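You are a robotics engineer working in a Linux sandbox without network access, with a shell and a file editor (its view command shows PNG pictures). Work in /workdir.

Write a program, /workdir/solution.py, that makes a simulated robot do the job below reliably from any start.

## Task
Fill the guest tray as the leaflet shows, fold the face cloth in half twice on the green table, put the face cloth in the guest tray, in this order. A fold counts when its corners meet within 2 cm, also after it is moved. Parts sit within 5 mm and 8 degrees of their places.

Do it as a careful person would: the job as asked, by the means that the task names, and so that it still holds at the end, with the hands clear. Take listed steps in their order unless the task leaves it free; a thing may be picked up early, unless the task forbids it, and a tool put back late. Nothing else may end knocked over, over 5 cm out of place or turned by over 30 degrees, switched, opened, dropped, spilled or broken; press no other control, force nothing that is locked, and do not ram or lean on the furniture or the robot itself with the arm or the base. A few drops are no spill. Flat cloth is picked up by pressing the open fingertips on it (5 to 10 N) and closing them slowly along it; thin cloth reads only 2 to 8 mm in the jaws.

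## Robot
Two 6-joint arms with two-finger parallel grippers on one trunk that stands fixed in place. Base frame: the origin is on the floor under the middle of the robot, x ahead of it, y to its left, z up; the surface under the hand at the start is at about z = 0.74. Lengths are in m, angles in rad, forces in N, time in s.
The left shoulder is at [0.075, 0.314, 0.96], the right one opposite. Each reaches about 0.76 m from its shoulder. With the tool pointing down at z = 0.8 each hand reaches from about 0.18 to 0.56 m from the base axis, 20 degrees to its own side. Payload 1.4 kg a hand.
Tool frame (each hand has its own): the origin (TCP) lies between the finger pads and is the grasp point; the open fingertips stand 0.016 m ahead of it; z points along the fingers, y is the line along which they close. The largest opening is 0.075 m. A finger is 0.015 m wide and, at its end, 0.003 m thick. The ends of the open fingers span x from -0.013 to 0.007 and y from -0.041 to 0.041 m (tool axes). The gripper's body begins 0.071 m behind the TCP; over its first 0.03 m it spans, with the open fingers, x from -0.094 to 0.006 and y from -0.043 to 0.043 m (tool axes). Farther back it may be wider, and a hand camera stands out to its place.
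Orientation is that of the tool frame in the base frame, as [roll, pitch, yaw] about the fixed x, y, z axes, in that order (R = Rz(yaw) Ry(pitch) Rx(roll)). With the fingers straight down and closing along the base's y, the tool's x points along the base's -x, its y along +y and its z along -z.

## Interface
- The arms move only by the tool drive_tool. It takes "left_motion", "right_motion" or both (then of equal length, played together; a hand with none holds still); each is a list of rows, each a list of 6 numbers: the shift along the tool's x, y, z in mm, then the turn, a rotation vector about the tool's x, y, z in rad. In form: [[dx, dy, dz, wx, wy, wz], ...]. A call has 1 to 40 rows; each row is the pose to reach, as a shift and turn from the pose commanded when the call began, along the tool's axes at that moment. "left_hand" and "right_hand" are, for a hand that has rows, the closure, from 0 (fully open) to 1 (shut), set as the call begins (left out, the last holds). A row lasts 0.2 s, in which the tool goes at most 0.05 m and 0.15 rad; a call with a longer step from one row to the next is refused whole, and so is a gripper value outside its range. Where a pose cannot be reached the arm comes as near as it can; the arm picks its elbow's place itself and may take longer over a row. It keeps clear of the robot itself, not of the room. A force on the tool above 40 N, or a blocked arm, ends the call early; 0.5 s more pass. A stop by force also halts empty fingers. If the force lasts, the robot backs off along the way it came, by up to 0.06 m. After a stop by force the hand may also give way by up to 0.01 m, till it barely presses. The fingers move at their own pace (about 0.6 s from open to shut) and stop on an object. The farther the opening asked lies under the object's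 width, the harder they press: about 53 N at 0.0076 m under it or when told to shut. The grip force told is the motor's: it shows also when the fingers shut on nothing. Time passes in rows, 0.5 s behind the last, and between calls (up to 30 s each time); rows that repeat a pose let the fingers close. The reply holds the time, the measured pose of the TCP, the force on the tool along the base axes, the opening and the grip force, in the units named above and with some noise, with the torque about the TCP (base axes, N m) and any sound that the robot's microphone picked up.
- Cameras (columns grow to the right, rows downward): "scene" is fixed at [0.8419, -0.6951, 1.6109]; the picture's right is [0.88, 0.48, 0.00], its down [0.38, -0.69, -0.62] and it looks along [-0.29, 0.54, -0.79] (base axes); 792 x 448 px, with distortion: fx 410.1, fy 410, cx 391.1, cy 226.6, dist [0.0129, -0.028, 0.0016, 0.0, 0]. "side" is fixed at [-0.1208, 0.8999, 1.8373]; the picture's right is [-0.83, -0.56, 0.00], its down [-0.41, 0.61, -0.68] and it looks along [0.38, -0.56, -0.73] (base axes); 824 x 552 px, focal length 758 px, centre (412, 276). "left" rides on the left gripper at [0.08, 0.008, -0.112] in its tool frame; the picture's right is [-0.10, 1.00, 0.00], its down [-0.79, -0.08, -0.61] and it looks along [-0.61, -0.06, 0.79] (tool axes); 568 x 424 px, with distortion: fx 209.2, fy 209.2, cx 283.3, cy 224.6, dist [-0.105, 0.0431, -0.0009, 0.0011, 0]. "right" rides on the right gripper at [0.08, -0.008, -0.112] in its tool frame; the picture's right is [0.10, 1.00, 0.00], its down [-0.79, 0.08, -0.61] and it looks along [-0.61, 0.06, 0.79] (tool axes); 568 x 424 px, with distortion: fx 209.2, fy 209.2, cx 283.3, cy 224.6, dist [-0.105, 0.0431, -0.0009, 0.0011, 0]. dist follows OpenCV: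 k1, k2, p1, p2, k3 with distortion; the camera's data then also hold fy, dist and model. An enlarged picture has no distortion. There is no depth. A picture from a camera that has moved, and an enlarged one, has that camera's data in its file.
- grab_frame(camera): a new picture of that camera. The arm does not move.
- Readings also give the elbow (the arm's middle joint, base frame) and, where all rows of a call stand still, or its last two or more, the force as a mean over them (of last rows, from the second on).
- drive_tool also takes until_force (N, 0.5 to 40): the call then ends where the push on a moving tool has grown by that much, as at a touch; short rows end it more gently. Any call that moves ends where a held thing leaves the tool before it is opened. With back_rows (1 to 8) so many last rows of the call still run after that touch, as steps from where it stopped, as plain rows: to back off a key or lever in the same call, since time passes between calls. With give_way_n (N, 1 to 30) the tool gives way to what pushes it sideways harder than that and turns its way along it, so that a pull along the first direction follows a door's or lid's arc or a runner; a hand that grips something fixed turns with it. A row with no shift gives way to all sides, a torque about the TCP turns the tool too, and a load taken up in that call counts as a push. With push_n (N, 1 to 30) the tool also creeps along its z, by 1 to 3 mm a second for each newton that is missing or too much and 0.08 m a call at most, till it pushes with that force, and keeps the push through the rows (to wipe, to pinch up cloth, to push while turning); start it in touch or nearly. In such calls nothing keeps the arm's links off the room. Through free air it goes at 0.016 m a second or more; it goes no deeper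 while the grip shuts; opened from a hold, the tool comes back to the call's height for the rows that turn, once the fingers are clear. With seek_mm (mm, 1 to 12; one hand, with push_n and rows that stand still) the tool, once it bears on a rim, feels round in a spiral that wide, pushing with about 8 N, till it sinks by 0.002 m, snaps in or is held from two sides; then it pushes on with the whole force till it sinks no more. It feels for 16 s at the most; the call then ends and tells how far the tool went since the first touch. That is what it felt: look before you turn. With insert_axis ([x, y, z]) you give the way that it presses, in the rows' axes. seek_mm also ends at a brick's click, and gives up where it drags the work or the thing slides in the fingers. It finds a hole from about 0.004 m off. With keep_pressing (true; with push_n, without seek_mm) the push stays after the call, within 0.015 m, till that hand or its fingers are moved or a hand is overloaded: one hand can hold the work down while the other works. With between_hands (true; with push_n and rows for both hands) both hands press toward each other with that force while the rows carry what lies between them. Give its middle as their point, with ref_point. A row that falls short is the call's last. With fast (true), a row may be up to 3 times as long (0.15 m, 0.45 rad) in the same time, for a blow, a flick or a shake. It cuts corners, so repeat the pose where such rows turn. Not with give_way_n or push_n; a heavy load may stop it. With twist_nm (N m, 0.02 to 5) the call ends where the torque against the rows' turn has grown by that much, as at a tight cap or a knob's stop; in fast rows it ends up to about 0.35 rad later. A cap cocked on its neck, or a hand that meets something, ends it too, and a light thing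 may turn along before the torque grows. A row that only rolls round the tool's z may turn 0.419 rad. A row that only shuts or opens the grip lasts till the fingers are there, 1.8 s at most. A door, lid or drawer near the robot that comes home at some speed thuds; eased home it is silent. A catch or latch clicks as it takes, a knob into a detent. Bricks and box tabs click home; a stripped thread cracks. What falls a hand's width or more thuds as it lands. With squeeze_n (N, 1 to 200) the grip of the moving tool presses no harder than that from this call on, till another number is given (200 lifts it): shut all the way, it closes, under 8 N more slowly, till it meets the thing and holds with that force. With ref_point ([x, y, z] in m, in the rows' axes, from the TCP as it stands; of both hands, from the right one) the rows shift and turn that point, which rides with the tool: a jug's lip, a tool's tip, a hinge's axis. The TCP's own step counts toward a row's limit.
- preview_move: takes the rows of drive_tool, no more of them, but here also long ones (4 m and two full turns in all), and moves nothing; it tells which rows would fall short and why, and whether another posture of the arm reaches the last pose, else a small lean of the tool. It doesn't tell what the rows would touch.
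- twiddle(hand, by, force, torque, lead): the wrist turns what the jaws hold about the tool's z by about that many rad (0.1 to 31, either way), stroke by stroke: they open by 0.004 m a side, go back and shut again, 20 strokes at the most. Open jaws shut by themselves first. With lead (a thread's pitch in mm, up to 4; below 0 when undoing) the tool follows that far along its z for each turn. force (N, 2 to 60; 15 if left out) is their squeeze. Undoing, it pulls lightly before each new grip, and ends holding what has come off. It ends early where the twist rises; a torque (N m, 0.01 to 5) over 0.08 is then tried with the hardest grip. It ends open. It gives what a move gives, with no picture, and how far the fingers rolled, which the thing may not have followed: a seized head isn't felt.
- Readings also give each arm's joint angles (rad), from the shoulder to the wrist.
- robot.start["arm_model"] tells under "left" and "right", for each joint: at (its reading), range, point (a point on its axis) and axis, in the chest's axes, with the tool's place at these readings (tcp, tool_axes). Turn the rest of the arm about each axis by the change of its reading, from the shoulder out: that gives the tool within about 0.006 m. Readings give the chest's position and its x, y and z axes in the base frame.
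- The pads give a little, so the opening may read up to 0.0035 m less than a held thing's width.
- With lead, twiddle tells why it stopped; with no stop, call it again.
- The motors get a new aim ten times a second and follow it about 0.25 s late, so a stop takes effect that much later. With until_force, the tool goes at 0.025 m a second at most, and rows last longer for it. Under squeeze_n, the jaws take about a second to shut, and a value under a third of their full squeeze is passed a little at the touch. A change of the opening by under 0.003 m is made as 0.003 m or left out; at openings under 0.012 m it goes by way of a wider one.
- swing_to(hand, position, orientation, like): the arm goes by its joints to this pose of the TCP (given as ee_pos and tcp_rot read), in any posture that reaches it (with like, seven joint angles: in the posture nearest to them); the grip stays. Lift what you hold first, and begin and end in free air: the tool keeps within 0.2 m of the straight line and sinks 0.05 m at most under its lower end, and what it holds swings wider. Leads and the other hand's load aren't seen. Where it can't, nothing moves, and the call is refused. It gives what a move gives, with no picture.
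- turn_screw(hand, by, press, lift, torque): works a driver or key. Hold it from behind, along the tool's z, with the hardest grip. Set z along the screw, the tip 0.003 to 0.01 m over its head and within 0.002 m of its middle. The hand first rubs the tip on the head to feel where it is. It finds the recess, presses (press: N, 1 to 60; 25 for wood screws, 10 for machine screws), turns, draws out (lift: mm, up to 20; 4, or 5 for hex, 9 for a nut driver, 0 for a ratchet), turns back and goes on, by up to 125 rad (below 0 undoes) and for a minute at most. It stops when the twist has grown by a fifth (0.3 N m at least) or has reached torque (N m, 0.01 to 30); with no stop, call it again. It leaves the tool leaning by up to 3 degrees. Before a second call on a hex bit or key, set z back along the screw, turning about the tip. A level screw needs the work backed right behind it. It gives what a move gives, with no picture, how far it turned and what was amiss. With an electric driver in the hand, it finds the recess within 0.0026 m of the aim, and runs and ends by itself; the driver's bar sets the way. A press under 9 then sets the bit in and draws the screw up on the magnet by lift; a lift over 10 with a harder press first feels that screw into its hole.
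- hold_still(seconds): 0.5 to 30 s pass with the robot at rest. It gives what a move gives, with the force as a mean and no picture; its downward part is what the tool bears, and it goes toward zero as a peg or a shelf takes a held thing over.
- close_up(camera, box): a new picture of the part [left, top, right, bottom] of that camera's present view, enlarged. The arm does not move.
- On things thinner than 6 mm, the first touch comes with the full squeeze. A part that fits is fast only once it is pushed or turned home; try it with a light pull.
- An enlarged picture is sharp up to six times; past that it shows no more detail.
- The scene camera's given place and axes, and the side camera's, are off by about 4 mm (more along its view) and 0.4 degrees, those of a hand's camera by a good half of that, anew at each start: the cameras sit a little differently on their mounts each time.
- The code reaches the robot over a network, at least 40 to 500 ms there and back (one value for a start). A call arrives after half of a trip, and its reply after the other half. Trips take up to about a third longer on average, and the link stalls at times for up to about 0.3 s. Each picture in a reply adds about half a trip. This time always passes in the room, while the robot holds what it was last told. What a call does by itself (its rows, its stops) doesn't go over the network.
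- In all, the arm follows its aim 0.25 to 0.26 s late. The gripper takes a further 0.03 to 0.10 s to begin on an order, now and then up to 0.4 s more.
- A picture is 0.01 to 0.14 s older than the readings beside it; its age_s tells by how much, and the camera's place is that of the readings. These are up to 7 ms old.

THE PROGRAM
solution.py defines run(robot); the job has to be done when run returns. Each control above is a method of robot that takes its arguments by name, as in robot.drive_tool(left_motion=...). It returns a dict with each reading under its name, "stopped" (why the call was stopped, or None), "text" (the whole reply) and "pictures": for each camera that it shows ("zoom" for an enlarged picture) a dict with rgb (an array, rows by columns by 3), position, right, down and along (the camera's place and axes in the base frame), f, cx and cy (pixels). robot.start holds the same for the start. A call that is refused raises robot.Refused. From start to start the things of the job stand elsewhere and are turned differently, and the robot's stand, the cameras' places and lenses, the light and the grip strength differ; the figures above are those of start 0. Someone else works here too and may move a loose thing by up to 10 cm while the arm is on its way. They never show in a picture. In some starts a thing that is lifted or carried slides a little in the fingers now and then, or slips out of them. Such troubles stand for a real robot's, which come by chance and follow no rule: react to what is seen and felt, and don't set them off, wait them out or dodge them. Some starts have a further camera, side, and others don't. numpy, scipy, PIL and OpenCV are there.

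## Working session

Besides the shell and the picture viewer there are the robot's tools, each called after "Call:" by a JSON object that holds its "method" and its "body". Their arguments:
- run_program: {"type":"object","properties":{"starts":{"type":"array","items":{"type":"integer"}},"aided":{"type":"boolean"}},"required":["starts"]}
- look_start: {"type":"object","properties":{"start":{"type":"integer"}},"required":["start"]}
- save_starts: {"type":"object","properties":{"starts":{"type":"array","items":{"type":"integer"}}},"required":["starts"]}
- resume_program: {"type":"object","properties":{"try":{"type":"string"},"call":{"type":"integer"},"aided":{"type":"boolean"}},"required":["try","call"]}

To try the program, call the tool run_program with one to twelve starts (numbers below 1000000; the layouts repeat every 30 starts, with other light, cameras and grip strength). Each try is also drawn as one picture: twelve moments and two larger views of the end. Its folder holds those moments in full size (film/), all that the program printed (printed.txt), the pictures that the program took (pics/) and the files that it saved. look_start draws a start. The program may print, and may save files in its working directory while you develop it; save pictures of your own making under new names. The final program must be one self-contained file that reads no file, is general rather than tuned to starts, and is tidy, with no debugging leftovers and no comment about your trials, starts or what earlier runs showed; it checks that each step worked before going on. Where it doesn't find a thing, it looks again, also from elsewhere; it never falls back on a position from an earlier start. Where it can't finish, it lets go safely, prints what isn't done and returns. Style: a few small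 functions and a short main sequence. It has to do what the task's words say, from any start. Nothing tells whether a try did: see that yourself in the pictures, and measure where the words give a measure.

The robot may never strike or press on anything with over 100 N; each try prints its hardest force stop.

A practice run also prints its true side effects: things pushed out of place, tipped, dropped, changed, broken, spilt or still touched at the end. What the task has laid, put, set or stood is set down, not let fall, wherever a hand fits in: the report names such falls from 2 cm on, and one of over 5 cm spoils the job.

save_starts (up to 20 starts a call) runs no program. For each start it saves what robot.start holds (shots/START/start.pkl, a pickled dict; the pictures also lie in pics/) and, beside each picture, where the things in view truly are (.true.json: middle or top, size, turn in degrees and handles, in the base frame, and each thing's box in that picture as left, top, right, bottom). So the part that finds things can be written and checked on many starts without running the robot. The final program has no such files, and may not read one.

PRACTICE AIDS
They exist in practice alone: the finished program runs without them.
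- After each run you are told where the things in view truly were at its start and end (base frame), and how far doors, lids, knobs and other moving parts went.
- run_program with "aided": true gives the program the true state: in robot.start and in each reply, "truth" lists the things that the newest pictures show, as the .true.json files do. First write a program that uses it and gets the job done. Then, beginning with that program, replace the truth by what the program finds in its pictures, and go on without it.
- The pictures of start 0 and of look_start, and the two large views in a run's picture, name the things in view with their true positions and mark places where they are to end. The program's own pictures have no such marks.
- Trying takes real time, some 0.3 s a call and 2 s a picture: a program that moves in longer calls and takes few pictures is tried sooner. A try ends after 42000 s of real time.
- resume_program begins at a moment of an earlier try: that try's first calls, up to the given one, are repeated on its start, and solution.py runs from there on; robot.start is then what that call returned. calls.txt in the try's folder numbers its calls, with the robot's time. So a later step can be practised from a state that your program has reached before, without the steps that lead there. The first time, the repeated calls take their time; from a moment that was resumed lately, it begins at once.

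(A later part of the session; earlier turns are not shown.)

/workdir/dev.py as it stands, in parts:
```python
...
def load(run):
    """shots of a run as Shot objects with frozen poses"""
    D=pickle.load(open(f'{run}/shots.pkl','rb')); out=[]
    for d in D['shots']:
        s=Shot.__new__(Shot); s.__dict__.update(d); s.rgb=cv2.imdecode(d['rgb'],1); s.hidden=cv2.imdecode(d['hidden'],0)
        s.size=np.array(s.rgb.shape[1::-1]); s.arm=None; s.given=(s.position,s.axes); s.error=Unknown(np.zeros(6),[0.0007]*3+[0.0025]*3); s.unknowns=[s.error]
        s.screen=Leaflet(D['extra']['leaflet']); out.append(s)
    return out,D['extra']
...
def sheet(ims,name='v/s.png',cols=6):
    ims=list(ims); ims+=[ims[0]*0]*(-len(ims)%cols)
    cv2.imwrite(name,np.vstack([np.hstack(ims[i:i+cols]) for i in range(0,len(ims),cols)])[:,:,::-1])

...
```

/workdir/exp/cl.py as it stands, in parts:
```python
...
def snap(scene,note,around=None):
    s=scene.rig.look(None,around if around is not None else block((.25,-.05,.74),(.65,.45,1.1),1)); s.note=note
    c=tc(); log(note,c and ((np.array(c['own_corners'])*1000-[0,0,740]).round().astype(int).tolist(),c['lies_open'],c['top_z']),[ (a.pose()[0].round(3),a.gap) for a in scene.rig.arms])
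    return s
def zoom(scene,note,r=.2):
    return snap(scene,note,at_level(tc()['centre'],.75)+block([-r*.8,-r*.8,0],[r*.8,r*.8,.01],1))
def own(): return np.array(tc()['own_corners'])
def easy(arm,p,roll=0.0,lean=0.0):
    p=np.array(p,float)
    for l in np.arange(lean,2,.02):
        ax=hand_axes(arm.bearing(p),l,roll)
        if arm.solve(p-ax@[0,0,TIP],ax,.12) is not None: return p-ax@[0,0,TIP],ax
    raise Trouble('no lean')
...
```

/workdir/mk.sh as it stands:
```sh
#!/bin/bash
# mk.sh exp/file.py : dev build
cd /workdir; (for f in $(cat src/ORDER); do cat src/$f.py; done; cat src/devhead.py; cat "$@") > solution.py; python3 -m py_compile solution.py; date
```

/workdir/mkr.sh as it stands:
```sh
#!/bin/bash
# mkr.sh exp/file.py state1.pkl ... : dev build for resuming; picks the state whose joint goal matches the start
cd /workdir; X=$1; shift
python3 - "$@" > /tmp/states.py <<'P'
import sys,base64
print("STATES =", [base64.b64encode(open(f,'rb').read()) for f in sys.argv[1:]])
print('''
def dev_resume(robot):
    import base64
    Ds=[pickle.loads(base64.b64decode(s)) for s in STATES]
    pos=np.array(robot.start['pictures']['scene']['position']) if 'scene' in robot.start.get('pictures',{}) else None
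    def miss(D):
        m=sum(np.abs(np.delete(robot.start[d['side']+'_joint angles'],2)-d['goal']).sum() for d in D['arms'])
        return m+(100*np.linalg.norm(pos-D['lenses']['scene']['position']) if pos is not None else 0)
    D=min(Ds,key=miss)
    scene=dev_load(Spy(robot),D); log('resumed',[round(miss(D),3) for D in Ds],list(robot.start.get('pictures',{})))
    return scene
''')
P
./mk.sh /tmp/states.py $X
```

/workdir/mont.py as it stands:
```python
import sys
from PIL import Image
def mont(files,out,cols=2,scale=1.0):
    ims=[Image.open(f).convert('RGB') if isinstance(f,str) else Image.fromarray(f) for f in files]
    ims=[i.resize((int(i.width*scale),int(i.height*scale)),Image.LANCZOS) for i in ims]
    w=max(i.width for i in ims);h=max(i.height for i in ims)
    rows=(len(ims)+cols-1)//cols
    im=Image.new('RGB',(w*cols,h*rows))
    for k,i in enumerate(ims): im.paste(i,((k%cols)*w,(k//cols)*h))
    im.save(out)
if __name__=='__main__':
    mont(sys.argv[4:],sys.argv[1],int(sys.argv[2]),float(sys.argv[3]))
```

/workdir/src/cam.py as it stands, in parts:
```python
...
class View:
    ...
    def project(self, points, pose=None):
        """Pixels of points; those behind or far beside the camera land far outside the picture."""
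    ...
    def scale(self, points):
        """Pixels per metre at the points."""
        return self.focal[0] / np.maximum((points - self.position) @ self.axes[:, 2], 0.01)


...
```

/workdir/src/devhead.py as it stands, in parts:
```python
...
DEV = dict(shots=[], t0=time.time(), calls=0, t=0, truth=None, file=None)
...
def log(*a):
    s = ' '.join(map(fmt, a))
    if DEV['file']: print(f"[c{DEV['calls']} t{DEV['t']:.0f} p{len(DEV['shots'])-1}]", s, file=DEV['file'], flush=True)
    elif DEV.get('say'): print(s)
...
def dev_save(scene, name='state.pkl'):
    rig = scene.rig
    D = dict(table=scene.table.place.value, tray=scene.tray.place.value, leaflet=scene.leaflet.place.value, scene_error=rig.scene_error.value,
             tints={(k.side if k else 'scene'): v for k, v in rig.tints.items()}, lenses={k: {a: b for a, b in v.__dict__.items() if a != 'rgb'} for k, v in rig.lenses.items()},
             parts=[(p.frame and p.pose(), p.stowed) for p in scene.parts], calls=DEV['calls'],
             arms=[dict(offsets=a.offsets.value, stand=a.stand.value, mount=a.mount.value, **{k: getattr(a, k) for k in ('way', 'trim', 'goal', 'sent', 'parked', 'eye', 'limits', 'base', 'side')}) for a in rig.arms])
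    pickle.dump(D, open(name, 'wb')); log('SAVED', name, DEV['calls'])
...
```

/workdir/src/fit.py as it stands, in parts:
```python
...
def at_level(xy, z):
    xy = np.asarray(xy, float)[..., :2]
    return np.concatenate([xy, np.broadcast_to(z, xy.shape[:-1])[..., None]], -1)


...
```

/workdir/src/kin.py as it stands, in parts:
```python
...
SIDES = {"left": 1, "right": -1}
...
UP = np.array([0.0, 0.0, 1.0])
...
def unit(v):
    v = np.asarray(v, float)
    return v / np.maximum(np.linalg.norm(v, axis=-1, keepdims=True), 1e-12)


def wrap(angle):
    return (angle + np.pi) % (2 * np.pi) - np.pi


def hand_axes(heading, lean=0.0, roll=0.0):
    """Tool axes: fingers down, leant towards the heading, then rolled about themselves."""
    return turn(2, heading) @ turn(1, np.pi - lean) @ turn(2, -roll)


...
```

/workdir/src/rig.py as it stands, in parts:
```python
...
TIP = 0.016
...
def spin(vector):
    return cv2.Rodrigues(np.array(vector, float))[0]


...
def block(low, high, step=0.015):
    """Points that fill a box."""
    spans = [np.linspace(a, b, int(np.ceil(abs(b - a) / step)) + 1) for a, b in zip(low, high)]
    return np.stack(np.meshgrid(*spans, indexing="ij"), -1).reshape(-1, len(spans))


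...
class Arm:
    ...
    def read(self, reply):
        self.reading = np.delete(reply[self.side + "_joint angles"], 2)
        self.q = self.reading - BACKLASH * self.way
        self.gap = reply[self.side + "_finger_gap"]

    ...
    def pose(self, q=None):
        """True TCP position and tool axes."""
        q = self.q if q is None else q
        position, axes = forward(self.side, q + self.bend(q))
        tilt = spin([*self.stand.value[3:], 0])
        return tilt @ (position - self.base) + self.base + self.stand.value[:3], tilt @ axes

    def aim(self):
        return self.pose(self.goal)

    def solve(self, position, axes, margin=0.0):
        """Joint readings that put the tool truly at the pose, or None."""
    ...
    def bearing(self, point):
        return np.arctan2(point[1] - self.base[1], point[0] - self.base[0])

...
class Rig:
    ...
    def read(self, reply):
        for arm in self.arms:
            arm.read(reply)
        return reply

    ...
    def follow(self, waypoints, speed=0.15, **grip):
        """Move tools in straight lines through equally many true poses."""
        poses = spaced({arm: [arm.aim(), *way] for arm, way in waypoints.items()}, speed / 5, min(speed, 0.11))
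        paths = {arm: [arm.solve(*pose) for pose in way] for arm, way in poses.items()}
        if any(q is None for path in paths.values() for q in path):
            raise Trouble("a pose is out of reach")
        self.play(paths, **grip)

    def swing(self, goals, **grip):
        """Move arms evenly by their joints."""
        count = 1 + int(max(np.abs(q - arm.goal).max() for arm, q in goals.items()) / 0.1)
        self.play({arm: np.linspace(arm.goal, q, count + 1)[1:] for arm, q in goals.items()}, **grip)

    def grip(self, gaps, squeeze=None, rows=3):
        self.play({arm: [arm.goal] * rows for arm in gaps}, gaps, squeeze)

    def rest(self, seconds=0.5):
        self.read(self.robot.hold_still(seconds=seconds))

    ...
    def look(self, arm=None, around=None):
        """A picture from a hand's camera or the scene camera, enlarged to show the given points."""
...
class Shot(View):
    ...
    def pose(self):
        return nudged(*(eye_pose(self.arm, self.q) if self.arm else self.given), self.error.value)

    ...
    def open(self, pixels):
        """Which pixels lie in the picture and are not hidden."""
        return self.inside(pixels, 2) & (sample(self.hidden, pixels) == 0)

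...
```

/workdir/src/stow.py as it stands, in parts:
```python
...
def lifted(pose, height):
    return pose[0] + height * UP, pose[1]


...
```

View /workdir/v/s.png

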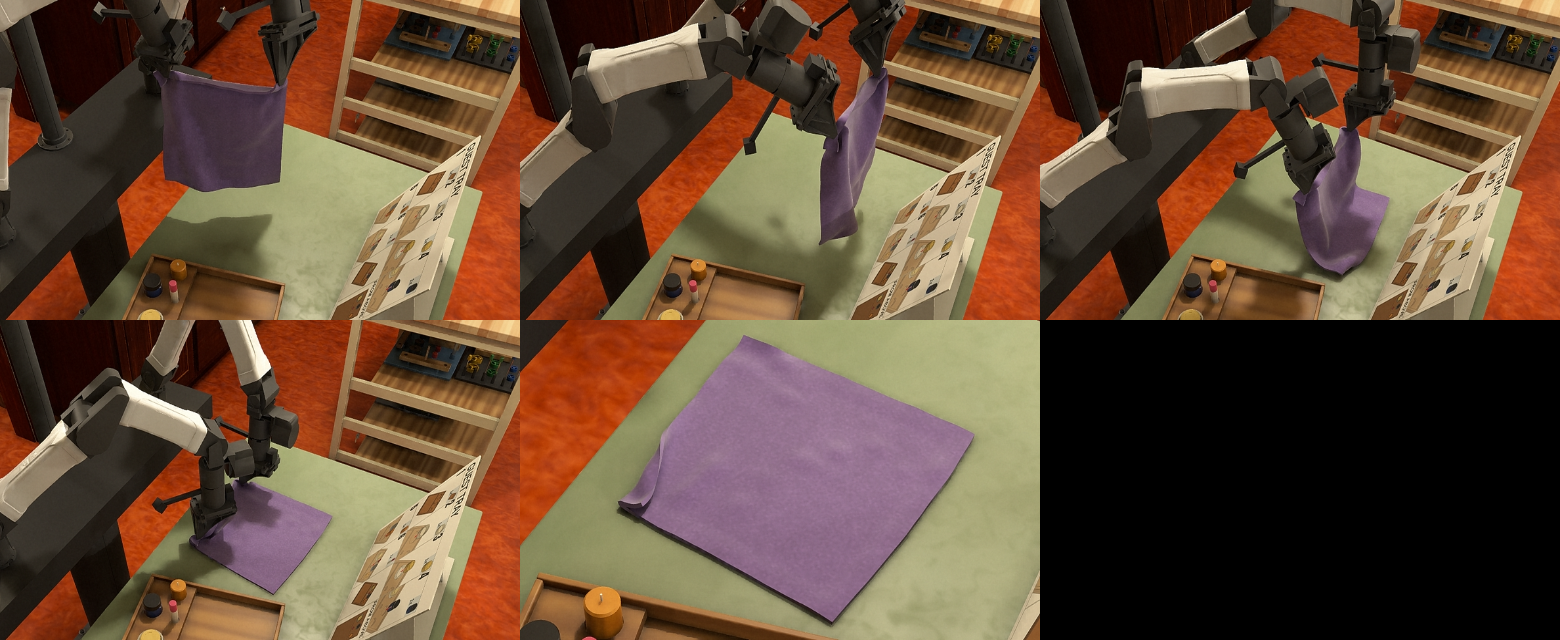

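```bash
cd /workdir && cat >> exp/cl.py <<'E'
def level(arm,p,d,z=.79):
    "tool axes with the closing axis level along d, least lean"
    h=np.arctan2(d[1],d[0])+np.pi/2; out=[]
    for hh in (h,h+np.pi):
        for l in np.arange(-.5,.9,.025):
            ax=hand_axes(hh,l); qs=[arm.solve(at_level(p,zz)-ax@[0,0,TIP],ax,.06) for zz in (.725,z)]
            if all(q is not None and q[2]>.6 for q in qs): out.append((abs(l)+.05*abs(qs[0][5]),ax))
    return min(out,key=first)[1]
def tip(p,ax,z=None): return (at_level(p,z) if z else np.array(p))-ax@[0,0,TIP],ax
def tipof(a): return a.pose()[0]+a.pose()[1]@[0,0,TIP]
def rollof(a,ax=None,p=None):
    p,ax=a.aim() if ax is None else (p,ax)
    y=spin(unit(np.cross(ax[:,2],-UP))*np.arccos(-ax[2,2]))@ax[:,1]
    return wrap(np.arctan2(y[1],y[0])-np.pi/2-a.bearing(p))
def pinch2(rig,plan,gap,press=0.015,squeeze=25):
    plan={a:(p,level(a,p,d)) for a,(p,d) in plan.items()}
    rig.swing({a:a.solve(*easy(a,at_level(p,.86),rollof(a,ax,p))) for a,(p,ax) in plan.items()},gaps={a:gap for a in plan})
    rig.follow({a:[tip(p,ax,z) for z in (.79,.755,.743-press,.743-press)] for a,(p,ax) in plan.items()},.07)
    for a in plan: log('pressed',plan[a][0][:2],tipof(a),DEV['last'][a.side+'_wrist_force'],'lean',np.arccos(-plan[a][1][2,2]),'roll',rollof(a))
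    for a in plan: rig.look(a,a.pose()[0]+block([-.05]*3,[.05]*3,1)).note='pressed'
    rig.grip({a:0.0 for a in plan},squeeze,7)
    for a in plan: log('shut',a.gap,tipof(a)); rig.look(a,a.pose()[0]+block([-.05]*3,[.05]*3,1)).note='shut'
    return plan
def release(rig,arms,gap=.03):
    rig.grip({a:gap for a in arms}); rig.follow({a:[lifted(a.aim(),.04),easy(a,tipof(a)+.12*UP,rollof(a))] for a in arms},.1)
    rig.swing({a:a.parked for a in arms})
def corners2(rig,pairs,inset=.012):
    O=own(); C=O.mean(0); plan={}
    for a,i in pairs:
        d=unit((C-O[i])*[1,1,0]); plan[a]=(O[i]+inset*d,d)
    return pinch2(rig,plan,.045)
E
cat > exp/c4.py <<'E'
def main(scene,rig,L,R):
    snap(scene,'start')
    plan=corners2(rig,((R,0),(L,1))); r={a:rollof(a) for a in plan}
    Y={L:.16+.138,R:.16-.138}
    rig.follow({a:[tip(p,ax,.78)]+[easy(a,[x,Y[a],z],r[a]) for x,z in ((.55,.9),(.55,1.06),(.69,1.06))] for a,(p,ax) in plan.items()},.12); rig.rest(); snap(scene,'both')
    rig.follow({a:[easy(a,[x,Y[a],z],r[a]) for x,z in ((.62,1.0),(.53,.92),(.44,.83),(.37,.765),(.34,.75))] for a in plan},.1); snap(scene,'laid')
    release(rig,plan); zoom(scene,'flat')
    O=own(); plan=corners2(rig,((R,3),(L,2))); r={a:rollof(a) for a in plan}
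    goal={a:O[i]+.016*unit(O.mean(0)-O[i]) for a,i in ((R,0),(L,1))}
    arc=lambda a,t:at_level(plan[a][0]+(goal[a]-plan[a][0])*(1-np.cos(t))/2,.755+.11*np.sin(t))
    rig.follow({a:[tip(arc(a,.3),ax)]+[easy(a,arc(a,t),r[a]) for t in np.linspace(.7,np.pi,8)] for a,(p,ax) in plan.items()},.08); rig.rest(); zoom(scene,'over')
    release(rig,plan); zoom(scene,'fold1')
    dev_save(scene)
E
./mkr.sh "exp/cl.py exp/c4.py" runs/015_start0/state.pkl
cat > vw.py <<'E'
exec(open('/workdir/dev.py').read())
run,cols,W=sys.argv[1],int(sys.argv[2]),int(sys.argv[3]); S,X=load('runs/'+run)
keys=sys.argv[4:]; ims=[]
for i,s in enumerate(S):
    if not keys or str(i) in keys or s.note in keys:
        im=cv2.resize(s.rgb,(W,int(W*.62)),interpolation=cv2.INTER_AREA); cv2.putText(im,f'{i} {s.note}',(4,14),0,.45,(255,255,255)); ims.append(im)
sheet(ims,cols=cols)
E
```

```text
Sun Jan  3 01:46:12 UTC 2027
```

Call:
{"method": "resume_program", "body": {"try": "015_start0", "call": 241, "aided": true}}

```text
start 0: the program ran to its end; ended at 519 s after 31 calls; force stops 0; side effects: none; picture: runs/016_start0/film.png
truly, at the start (base frame, m): guest tray middle [0.494, -0.181, 0.753], turned 104.0 degrees; round soap dish middle [0.315, 0.438, 0.751], turned 122.0 degrees; round honey soap middle [0.547, 0.342, 0.754], turned -68.0 degrees; hand salve pot middle [0.645, 0.225, 0.761], turned -125.0 degrees; votive candle middle [0.38, 0.326, 0.765], turned -129.0 degrees; lip balm tube middle [0.373, 0.241, 0.773], turned -109.0 degrees; face cloth middle [0.483, 0.064, 0.763], its own corners [[0.505, 0.058, 0.743], [0.509, -0.043, 0.747], [0.458, 0.081, 0.798], [0.541, 0.178, 0.743]], 24% lying open; green table top [0.61, 0.05, 0.74], turned -90.0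 degrees; guest tray top [0.545, -0.169, 0.746], turned 104.0 degrees
truly, at the end (base frame, m): guest tray middle [0.494, -0.181, 0.753], turned 104.0 degrees; round soap dish middle [0.412, -0.264, 0.757], turned -18.0 degrees; round honey soap middle [0.413, -0.264, 0.766], turned -157.0 degrees; hand salve pot middle [0.368, -0.19, 0.767], turned -153.0 degrees; votive candle middle [0.397, -0.129, 0.771], turned 158.0 degrees; lip balm tube middle [0.425, -0.19, 0.779], turned 177.0 degrees; face cloth middle [0.348, 0.151, 0.748], its own corners [[0.305, 0.008, 0.744], [0.332, 0.301, 0.746], [0.322, 0.301, 0.757], [0.323, 0.044, 0.753]], 47% lying open; green table top [0.61, 0.05, 0.74], turned -90.0 degrees; guest tray top [0.545, -0.169, 0.746], turned 104.0 degrees
```

```bash
cd /workdir; cat runs/016_start0/log.txt | cut -c1-250 | tail -n +3; python3 vw.py 016_start0 4 400 pressed shut flat over fold1 both
```

```text
[c244 t467 p0] pressed [0.5759, -0.0033] [0.5798, 0.0025, 0.7449] [-1.7, -0.4, 6.2] lean 0.45 roll 0.1137
[c244 t467 p0] pressed [0.6043, 0.2747] [0.6017, 0.2754, 0.7435] [2.7, 1.0, 10.0] lean 0.275 roll -0.7673
[c247 t471 p2] shut 0.0034 [0.5836, 0.0117, 0.7454]
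[c248 t471 p3] shut 0.0043 [0.5988, 0.2681, 0.7428]
[c252 t479 p5] both [[[690, 28, 309], [692, 286, 316], [659, 305, 43], [670, 33, 104]], 0.13, 1.07] [[[0.677, 0.289, 1.069], 0.004], [[0.673, 0.024, 1.06], 0.0031]]
[c254 t485 p6] laid [[[342, 34, 9], [344, 288, 7], [594, 305, 3], [551, 16, 3]], 0.85, 0.768] [[[0.337, 0.292, 0.766], 0.004], [[0.339, 0.032, 0.768], 0.0031]]
[c258 t492 p7] flat [[[289, 20, 5], [304, 302, 13], [595, 303, 3], [551, 15, 3]], 0.97, 0.765] [[[0.258, 0.358, 1.061], 0.0301], [[0.254, -0.362, 1.065], 0.0301]]
[c260 t500 p7] pressed [0.5435, 0.0244] [0.544, 0.0283, 0.745] [-3.8, -1.0, 5.3] lean 0.4 roll 0.0858
[c260 t500 p7] pressed [0.586, 0.295] [0.5854, 0.2941, 0.7428] [1.5, -0.6, 9.0] lean 0.175 roll -0.8367
[c263 t504 p9] shut 0.0047 [0.5468, 0.0367, 0.7451]
[c264 t504 p10] shut 0.004 [0.5812, 0.2887, 0.743]
[c268 t512 p12] over [[[305, 8, 6], [332, 301, 7], [317, 288, 16], [320, 44, 11]], 0.44, 0.778] [[[0.312, 0.289, 0.771], 0.0037], [[0.3, 0.035, 0.772], 0.0047]]
[c272 t519 p13] fold1 [[[305, 8, 4], [332, 301, 6], [322, 301, 17], [323, 44, 13]], 0.47, 0.775] [[[0.258, 0.358, 1.061], 0.0295], [[0.251, -0.363, 1.067], 0.0295]]
[c272 t519 p13] SAVED state.pkl 272
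[c272 t519 p13] real time 256 cpu 1
```

View /workdir/v/s.png

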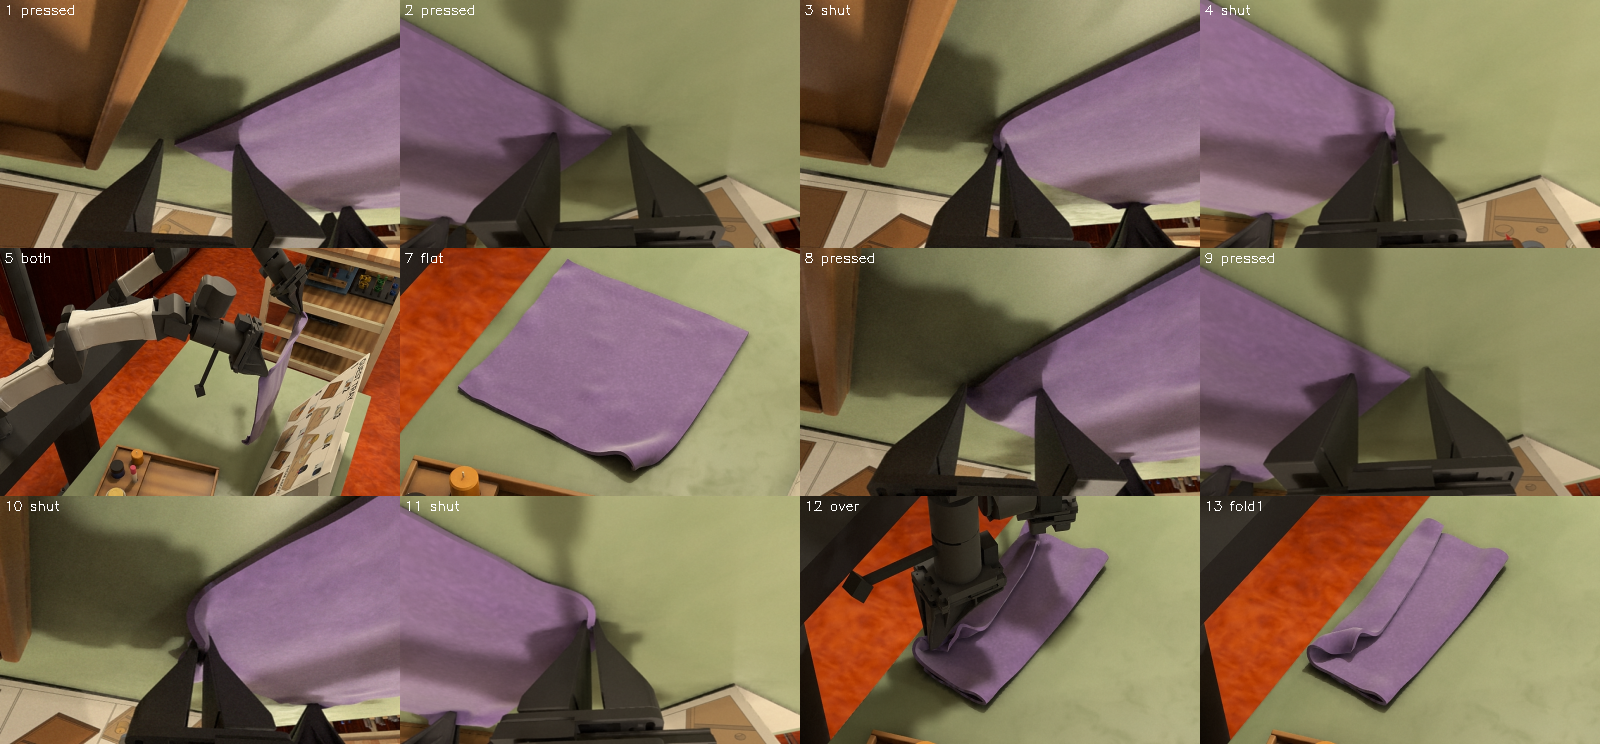

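```bash
cd /workdir && python3 - <<'E'
exec(open('dev.py').read())
S,X=load('runs/016_start0'); S2,_=load('runs/015_start0')
def crop(s,p,r=.07,Z=400):
    c=s.project(np.array(p)); k=Z/2/(r*s.scale(np.array(p)))
    im=cv2.warpAffine(s.rgb,np.array([[k,0,Z/2-k*c[0]],[0,k,Z/2-k*c[1]]]),(Z,Z),flags=cv2.INTER_CUBIC)
    im=(255*(im/255)**.7).astype(np.uint8)
    for t in s.truth:
        for q in t.get('own_corners',[]): cv2.circle(im,tuple(((s.project(np.array(q))-c)*k+Z/2).round().astype(int)),3,(255,255,0),-1)
    return im
sheet([crop(S2[5],(.353,.013,.757)),crop(S[5],(.67,.033,.844)),crop(S[7],(.551,.015,.743)),crop(S[13],(.32,.03,.75)),crop(S[5],(.69,.286,1.05)),crop(S[6],(.342,.288,.75),.1),crop(S[4],(.6,.268,.75),.04),crop(S[13],(.32,.28,.75))],cols=4)
E
```

```text
(no output)
```

View /workdir/v/s.png

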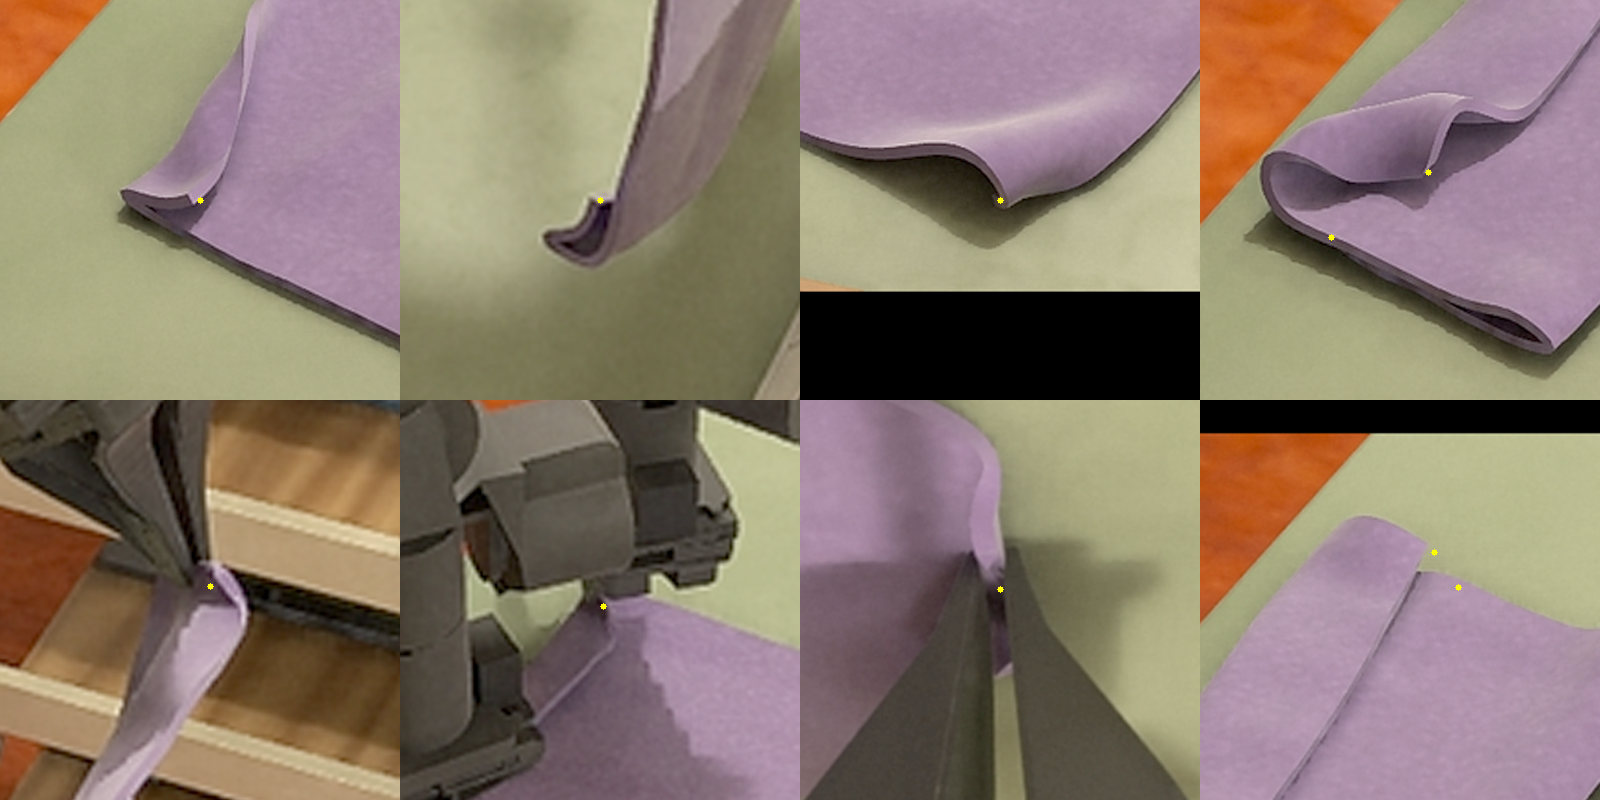

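```bash
cd /workdir
cat > exp/c5.py <<'E'
def main(scene,rig,L,R):
    snap(scene,'start')
    ax=hand_axes(np.pi/2+.3)
    rig.swing({R:R.solve(*tip([.39,.03],ax,.82))},gaps={R:0.0})
    rig.follow({R:[tip([.39,.03],ax,.76),tip([.385,.025],ax,.749),tip([.385,.025],ax,.749)]},.06); log('z',tipof(R))
    rig.follow({R:[tip([.29,-.005],ax,.749)]},.04); log('z',tipof(R)); release(rig,[R]); zoom(scene,'flat'); dev_save(scene,'flat.pkl')
    O=own(); C=O.mean(0); plan={}; gap=.03; bite=.022
    for a,i in ((R,0),(L,1)):
        d=unit((C-O[i])*[1,1,0]); plan[a]=(O[i]+(bite-gap/2)*d,d)
    plan=pinch2(rig,plan,gap); r={a:rollof(a) for a in plan}
    goal={a:O[i]+bite*unit(C-O[i]) for a,i in ((R,3),(L,2))}
    r2={a:wrap(-SIDES[a.side]*np.pi/2-a.bearing(goal[a])) for a in plan}
    arc=lambda a,t:at_level(plan[a][0]+(goal[a]-plan[a][0])*(1-np.cos(t))/2,.755+.13*np.sin(t))
    T=np.linspace(.6,np.pi,10); P=lambda a,t:easy(a,arc(a,t),r[a]+(r2[a]-r[a])*t/np.pi)
    rig.follow({a:[tip(arc(a,.3),ax)]+[P(a,t) for t in T[:4]] for a,(p,ax) in plan.items()},.08); zoom(scene,'over')
    rig.follow({a:[P(a,t) for t in T[4:7]] for a in plan},.08); zoom(scene,'over')
    rig.follow({a:[P(a,t) for t in T[7:]] for a in plan},.08); rig.rest(); zoom(scene,'over')
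    rig.grip({a:.04 for a in plan}); zoom(scene,'over')
    rig.follow({a:[(a.aim()[0]+[-.07,0,0],a.aim()[1])] for a in plan},.04); log([tipof(a) for a in plan])
    release(rig,plan,.04); zoom(scene,'fold1')
    dev_save(scene)
E
./mkr.sh "exp/cl.py exp/c5.py" runs/015_start0/state.pkl
```

```text
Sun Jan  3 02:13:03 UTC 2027
```

Call:
{"method": "resume_program", "body": {"try": "015_start0", "call": 241, "aided": true}}

```text
start 0: the program ran to its end; ended at 512 s after 29 calls; force stops 0; side effects: none; picture: runs/017_start0/film.png
truly, at the start (base frame, m): guest tray middle [0.494, -0.181, 0.753], turned 104.0 degrees; round soap dish middle [0.315, 0.438, 0.751], turned 122.0 degrees; round honey soap middle [0.547, 0.342, 0.754], turned -68.0 degrees; hand salve pot middle [0.645, 0.225, 0.761], turned -125.0 degrees; votive candle middle [0.38, 0.326, 0.765], turned -129.0 degrees; lip balm tube middle [0.373, 0.241, 0.773], turned -109.0 degrees; face cloth middle [0.483, 0.064, 0.763], its own corners [[0.505, 0.058, 0.743], [0.509, -0.043, 0.747], [0.458, 0.081, 0.798], [0.541, 0.178, 0.743]], 24% lying open; green table top [0.61, 0.05, 0.74], turned -90.0 degrees; guest tray top [0.545, -0.169, 0.746], turned 104.0 degrees
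truly, at the end (base frame, m): guest tray middle [0.494, -0.181, 0.753], turned 104.0 degrees; round soap dish middle [0.412, -0.264, 0.757], turned -18.0 degrees; round honey soap middle [0.413, -0.264, 0.766], turned -157.0 degrees; hand salve pot middle [0.368, -0.19, 0.767], turned -153.0 degrees; votive candle middle [0.398, -0.129, 0.771], turned 158.0 degrees; lip balm tube middle [0.425, -0.189, 0.779], turned 177.0 degrees; face cloth middle [0.369, 0.143, 0.748], its own corners [[0.503, 0.051, 0.743], [0.308, 0.235, 0.753], [0.323, 0.287, 0.747], [0.279, 0.01, 0.751]], 57% lying open; green table top [0.61, 0.05, 0.74], turned -90.0 degrees; guest tray top [0.545, -0.169, 0.746], turned 104.0 degrees
```

```bash
cd /workdir; cat runs/017_start0/log.txt | cut -c1-250 | tail -n +3; python3 vw.py 017_start0 4 400 shut flat over fold1 both
```

```text
[c244 t466 p0] z [0.3809, 0.0289, 0.7491]
[c245 t469 p0] z [0.2893, -0.0051, 0.7467]
[c249 t479 p1] flat [[[507, -64, 3], [585, 210, 3], [301, 276, 10], [273, -8, 22]], 0.96, 0.764] [[[0.257, 0.357, 1.06], 0.0298], [[0.256, -0.363, 1.066], 0.0301]]
[c249 t479 p1] SAVED flat.pkl 249
[c251 t486 p1] pressed [0.5037, -0.0578] [0.4995, -0.055, 0.7656] [3.2, 1.1, 18.8] lean 0.1 roll -0.0043
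[c251 t486 p1] pressed [0.5791, 0.2063] [0.5775, 0.2067, 0.7433] [1.6, -0.2, 9.8] lean 0.2 roll -0.8329
[c254 t489 p3] shut 0.0 [0.5061, -0.0656, 0.7657]
[c255 t489 p4] shut 0.0031 [0.5744, 0.203, 0.7432]
[c258 t494 p6] over [[[539, 11, 3], [465, 226, 140], [309, 287, 10], [302, 1, 22]], 0.72, 0.885] [[[0.462, 0.227, 0.898], 0.0028], [[0.407, -0.031, 0.897], 0.0]]
[c260 t497 p7] over [[[523, 59, 3], [357, 246, 108], [309, 287, 10], [301, 1, 22]], 0.6, 0.853] [[[0.353, 0.248, 0.865], 0.0028], [[0.323, -0.007, 0.866], 0.0]]
[c263 t501 p8] over [[[517, 74, 3], [312, 254, 14], [309, 281, 4], [303, 1, 21]], 0.56, 0.775] [[[0.308, 0.256, 0.77], 0.0028], [[0.287, 0.004, 0.771], 0.0]]
[c265 t503 p9] over [[[517, 73, 3], [319, 252, 20], [326, 281, 4], [310, 3, 10]], 0.56, 0.775] [[[0.308, 0.255, 0.77], 0.04], [[0.289, 0.005, 0.77], 0.04]]
[c266 t505 p9] [[0.2186, 0.0017, 0.7517], [0.2382, 0.2559, 0.7532]]
[c270 t512 p10] fold1 [[[503, 51, 3], [308, 235, 13], [323, 287, 7], [279, 10, 11]], 0.57, 0.772] [[[0.259, 0.357, 1.062], 0.04], [[0.255, -0.363, 1.067], 0.04]]
[c270 t512 p10] SAVED state.pkl 270
[c270 t512 p10] real time 127 cpu 1
```

View /workdir/v/s.png

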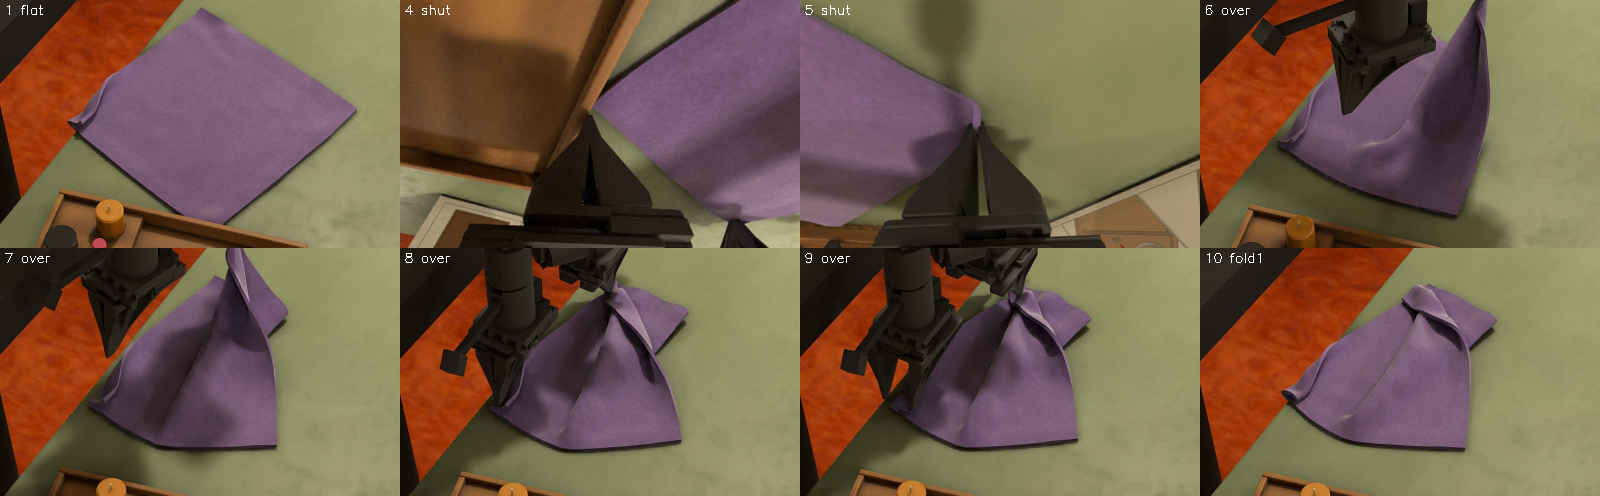

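```bash
cd /workdir && cat >> exp/cl.py <<'E'
def iron(rig,a,p,d,z=.737):
    d=unit(at_level(d,0.)); ax=level(a,p,d); ax=spin(np.cross(d,UP)*.05)@ax; p=at_level(p,0.)
    rig.swing({a:a.solve(*easy(a,at_level(p,.84),rollof(a,ax,p)))},gaps={a:0.0})
    rig.follow({a:[tip(p-.01*d,ax,.78),tip(p-.01*d,ax,.752),tip(p,ax,.75),tip(p,ax,z),tip(p,ax,z)]},.06); log('z',tipof(a),DEV['last'][a.side+'_wrist_force'])
    for g in (.025,.05,.075):
        rig.follow({a:[tip(p+d*g/2,ax,z)]*2},.1,gaps={a:g}); rig.look(a,a.pose()[0]+block([-.05]*3,[.05]*3,1)).note='iron'
    release(rig,[a],.075)
E
cat > exp/c5.py <<'E'
def main(scene,rig,L,R):
    snap(scene,'start')
    iron(rig,R,[.368,.03],[-1,-.2])
    zoom(scene,'flat'); dev_save(scene,'flat.pkl')
    O=own(); C=O.mean(0); plan={}; gap=.03; bite=.022
    for a,i in ((R,0),(L,1)):
        d=unit((C-O[i])*[1,1,0]); plan[a]=(O[i]+(bite-gap/2)*d,d)
    plan=pinch2(rig,plan,gap); r={a:rollof(a) for a in plan}
    aimat=lambda O:{a:O[i]+bite*unit(C-O[i]) for a,i in ((R,3),(L,2))}
    goal=aimat(O)
    r2={a:wrap(-SIDES[a.side]*np.pi/2-a.bearing(goal[a])) for a in plan}
    arc=lambda a,t:at_level(plan[a][0]+(goal[a]-plan[a][0])*(1-np.cos(t))/2,.755+.13*np.sin(t))
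    T=np.linspace(.6,np.pi,10); P=lambda a,t:easy(a,arc(a,t),r[a]+(r2[a]-r[a])*t/np.pi)
    rig.follow({a:[tip(arc(a,.3),ax)]+[P(a,t) for t in T[:4]] for a,(p,ax) in plan.items()},.08); zoom(scene,'over')
    rig.follow({a:[P(a,t) for t in T[4:8]] for a in plan},.08); zoom(scene,'over'); goal=aimat(own())
    rig.follow({a:[P(a,t) for t in T[8:]] for a in plan},.08); rig.rest(); zoom(scene,'over')
    rig.grip({a:.04 for a in plan}); zoom(scene,'over')
    release(rig,plan,.04); zoom(scene,'fold1')
    dev_save(scene)
E
./mkr.sh "exp/cl.py exp/c5.py" runs/015_start0/state.pkl
```

```text
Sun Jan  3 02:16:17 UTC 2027
```

Call:
{"method": "resume_program", "body": {"try": "015_start0", "call": 241, "aided": true}}

```text
start 0: the program ran to its end; ended at 513 s after 33 calls; force stops 0; side effects: none; picture: runs/018_start0/film.png
truly, at the start (base frame, m): guest tray middle [0.494, -0.181, 0.753], turned 104.0 degrees; round soap dish middle [0.315, 0.438, 0.751], turned 122.0 degrees; round honey soap middle [0.547, 0.342, 0.754], turned -68.0 degrees; hand salve pot middle [0.645, 0.225, 0.761], turned -125.0 degrees; votive candle middle [0.38, 0.326, 0.765], turned -129.0 degrees; lip balm tube middle [0.373, 0.241, 0.773], turned -109.0 degrees; face cloth middle [0.483, 0.064, 0.763], its own corners [[0.505, 0.058, 0.743], [0.509, -0.043, 0.747], [0.458, 0.081, 0.798], [0.541, 0.178, 0.743]], 24% lying open; green table top [0.61, 0.05, 0.74], turned -90.0 degrees; guest tray top [0.545, -0.169, 0.746], turned 104.0 degrees
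truly, at the end (base frame, m): guest tray middle [0.494, -0.181, 0.753], turned 104.0 degrees; round soap dish middle [0.412, -0.264, 0.757], turned -18.0 degrees; round honey soap middle [0.413, -0.264, 0.766], turned -157.0 degrees; hand salve pot middle [0.368, -0.19, 0.767], turned -153.0 degrees; votive candle middle [0.397, -0.129, 0.771], turned 158.0 degrees; lip balm tube middle [0.425, -0.19, 0.779], turned 177.0 degrees; face cloth middle [0.368, 0.152, 0.746], its own corners [[0.277, 0.006, 0.743], [0.283, 0.296, 0.75], [0.328, 0.301, 0.743], [0.31, 0.008, 0.743]], 57% lying open; green table top [0.61, 0.05, 0.74], turned -90.0 degrees; guest tray top [0.545, -0.169, 0.746], turned 104.0 degrees
```

```bash
cd /workdir; cat runs/018_start0/log.txt | cut -c1-250 | tail -n +3; python3 vw.py 018_start0 4 400 iron shut flat over fold1 both
```

```text
[c244 t468 p0] z [0.3684, 0.0278, 0.7441] [3.4, 3.0, 9.1]
[c254 t481 p4] flat [[[584, -13, 3], [613, 283, 3], [321, 293, 10], [295, 13, 3]], 0.98, 0.751] [[[0.257, 0.357, 1.06], 0.0298], [[0.253, -0.362, 1.065], 0.075]]
[c254 t481 p4] SAVED flat.pkl 254
[c256 t488 p4] pressed [0.5795, -0.0076] [0.5829, -0.0016, 0.7454] [-0.6, -0.3, 5.8] lean 0.45 roll 0.184
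[c256 t488 p4] pressed [0.6077, 0.2784] [0.6052, 0.2789, 0.7438] [2.4, 1.3, 10.4] lean 0.3 roll -0.8217
[c259 t492 p6] shut 0.0022 [0.5845, 0.0042, 0.7454]
[c260 t492 p7] shut 0.0031 [0.6049, 0.2753, 0.7444]
[c263 t497 p9] over [[[469, 9, 144], [490, 271, 139], [331, 300, 10], [310, 7, 3]], 0.59, 0.889] [[[0.485, 0.274, 0.898], 0.0028], [[0.465, 0.01, 0.904], 0.0019]]
[c265 t500 p10] over [[[334, 26, 76], [358, 271, 80], [331, 300, 10], [309, 7, 3]], 0.44, 0.829] [[[0.353, 0.274, 0.837], 0.0028], [[0.331, 0.024, 0.837], 0.0019]]
[c268 t503 p11] over [[[325, 22, 13], [343, 276, 14], [331, 301, 3], [309, 10, 3]], 0.45, 0.768] [[[0.34, 0.28, 0.771], 0.0028], [[0.323, 0.021, 0.772], 0.0019]]
[c270 t505 p12] over [[[315, 9, 38], [347, 284, 15], [329, 301, 2], [309, 9, 3]], 0.49, 0.778] [[[0.343, 0.279, 0.77], 0.0397], [[0.323, 0.022, 0.772], 0.04]]
[c274 t513 p13] fold1 [[[277, 6, 3], [283, 296, 10], [328, 301, 3], [310, 8, 3]], 0.57, 0.759] [[[0.257, 0.357, 1.061], 0.0397], [[0.248, -0.361, 1.063], 0.04]]
[c274 t513 p13] SAVED state.pkl 274
[c274 t513 p13] real time 116 cpu 1
```

View /workdir/v/s.png

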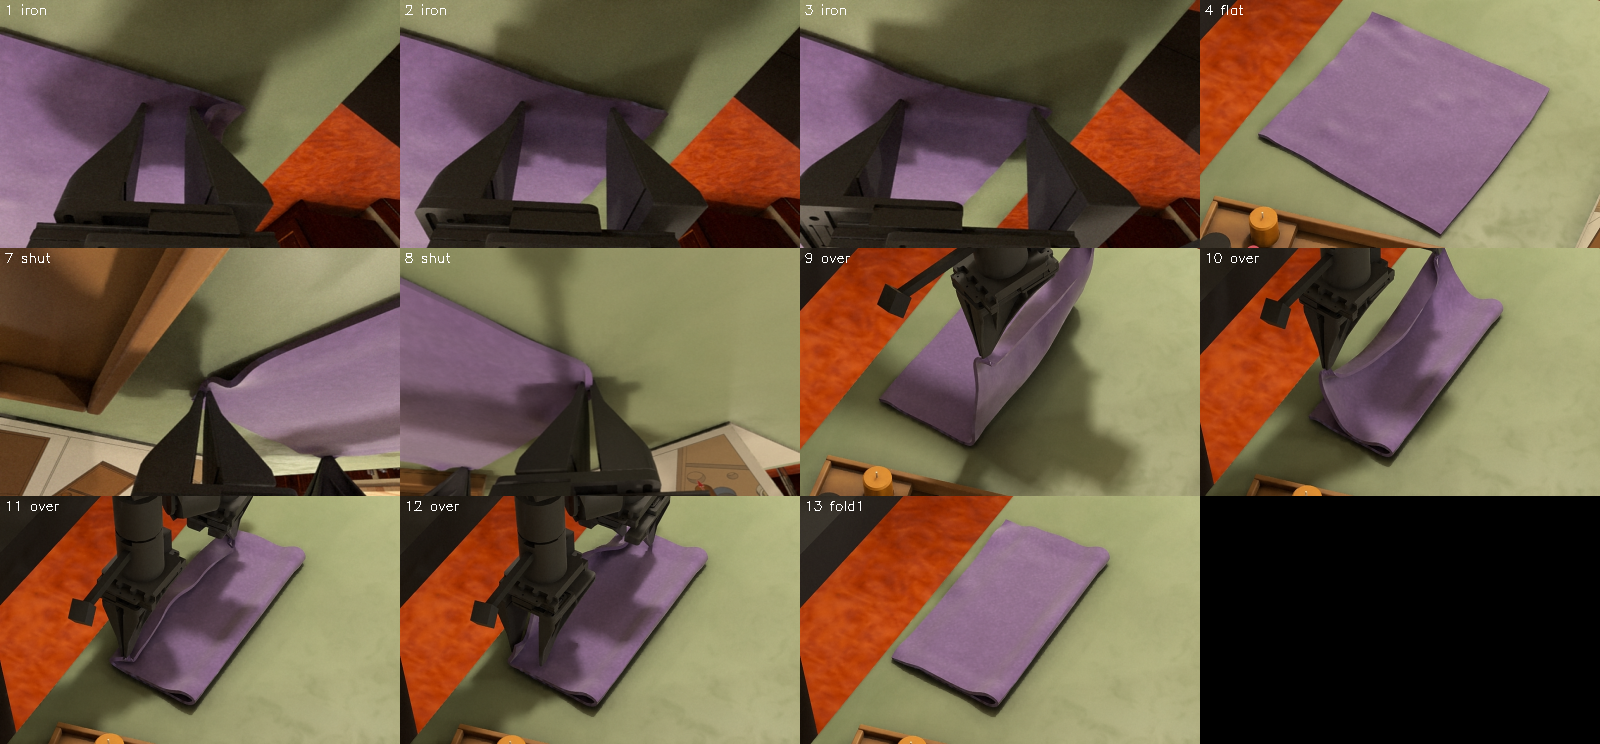

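```bash
cd /workdir
cat > exp/c6.py <<'E'
def main(scene,rig,L,R):
    snap(scene,'start')
    O=own(); plan={}; gap=.03; bite=.022; D={R:unit([1,1,0]),L:unit([1,-1,0])}
    for a,i in ((R,0),(L,1)): plan[a]=(O[i]+(bite-gap/2)*D[a],D[a])
    plan=pinch2(rig,plan,gap); snap(scene,'x'); O1=own()
    off={a:tipof(a)-O[i] for a,i in ((R,0),(L,1))}
    aimat=lambda O:{a:O[i]+bite*D[a] for a,i in ((R,3),(L,2))}
    goal=aimat(O); X=np.array([1.,0,0])
    rig.follow({a:[tip(p+.01*X,ax,.775),tip(goal[a]+.03*X,ax,.83),tip(goal[a]+.08*X,ax,.865),tip(goal[a]+.03*X,ax,.82),tip(goal[a]+.01*X,ax,.79)] for a,(p,ax) in plan.items()},.08); zoom(scene,'over'); goal=aimat(own())
    for a in plan: rig.look(a).note='over'
    rig.follow({a:[tip(goal[a],ax,.76),tip(goal[a],ax,.75),tip(goal[a],ax,.75)] for a,(p,ax) in plan.items()},.06); zoom(scene,'x')
    release(rig,plan,.04); zoom(scene,'fold1'); dev_save(scene,'fold1.pkl')
    O=own(); A,B=(O[1]+O[2])/2,(O[0]+O[3])/2; u=unit((B-A)*[1,1,0]); v=np.cross(UP,u)
    gap=.04; bite=.03; p=A+.06*v+(bite-gap/2)*u; g=B+.06*v-.03*u
    plan=pinch2(rig,{L:(p,u)},gap); ax=plan[L][1]
    arc=lambda t:at_level(p+(g-p)*(1-np.cos(t))/2,.755+.012*t/np.pi+.125*np.sin(t))
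    P=lambda t:tip(arc(t),spin(v*.8*t/np.pi)@ax)
    T=np.linspace(.3,np.pi,11)
    rig.follow({L:[P(t) for t in T[:5]]},.08); zoom(scene,'over')
    rig.follow({L:[P(t) for t in T[5:9]]},.08); zoom(scene,'over')
    rig.follow({L:[P(t) for t in T[9:]]},.08); zoom(scene,'over'); rig.look(L).note='over'
    rig.grip({L:.03}); q,ax=L.aim(); rig.follow({L:[(q-.06*ax[:,2],ax)]},.06); release(rig,[L]); zoom(scene,'fold2',.12)
    dev_save(scene)
E
./mkr.sh "exp/cl.py exp/c6.py" runs/018_start0/state.pkl
```

```text
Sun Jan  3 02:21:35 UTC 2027
```

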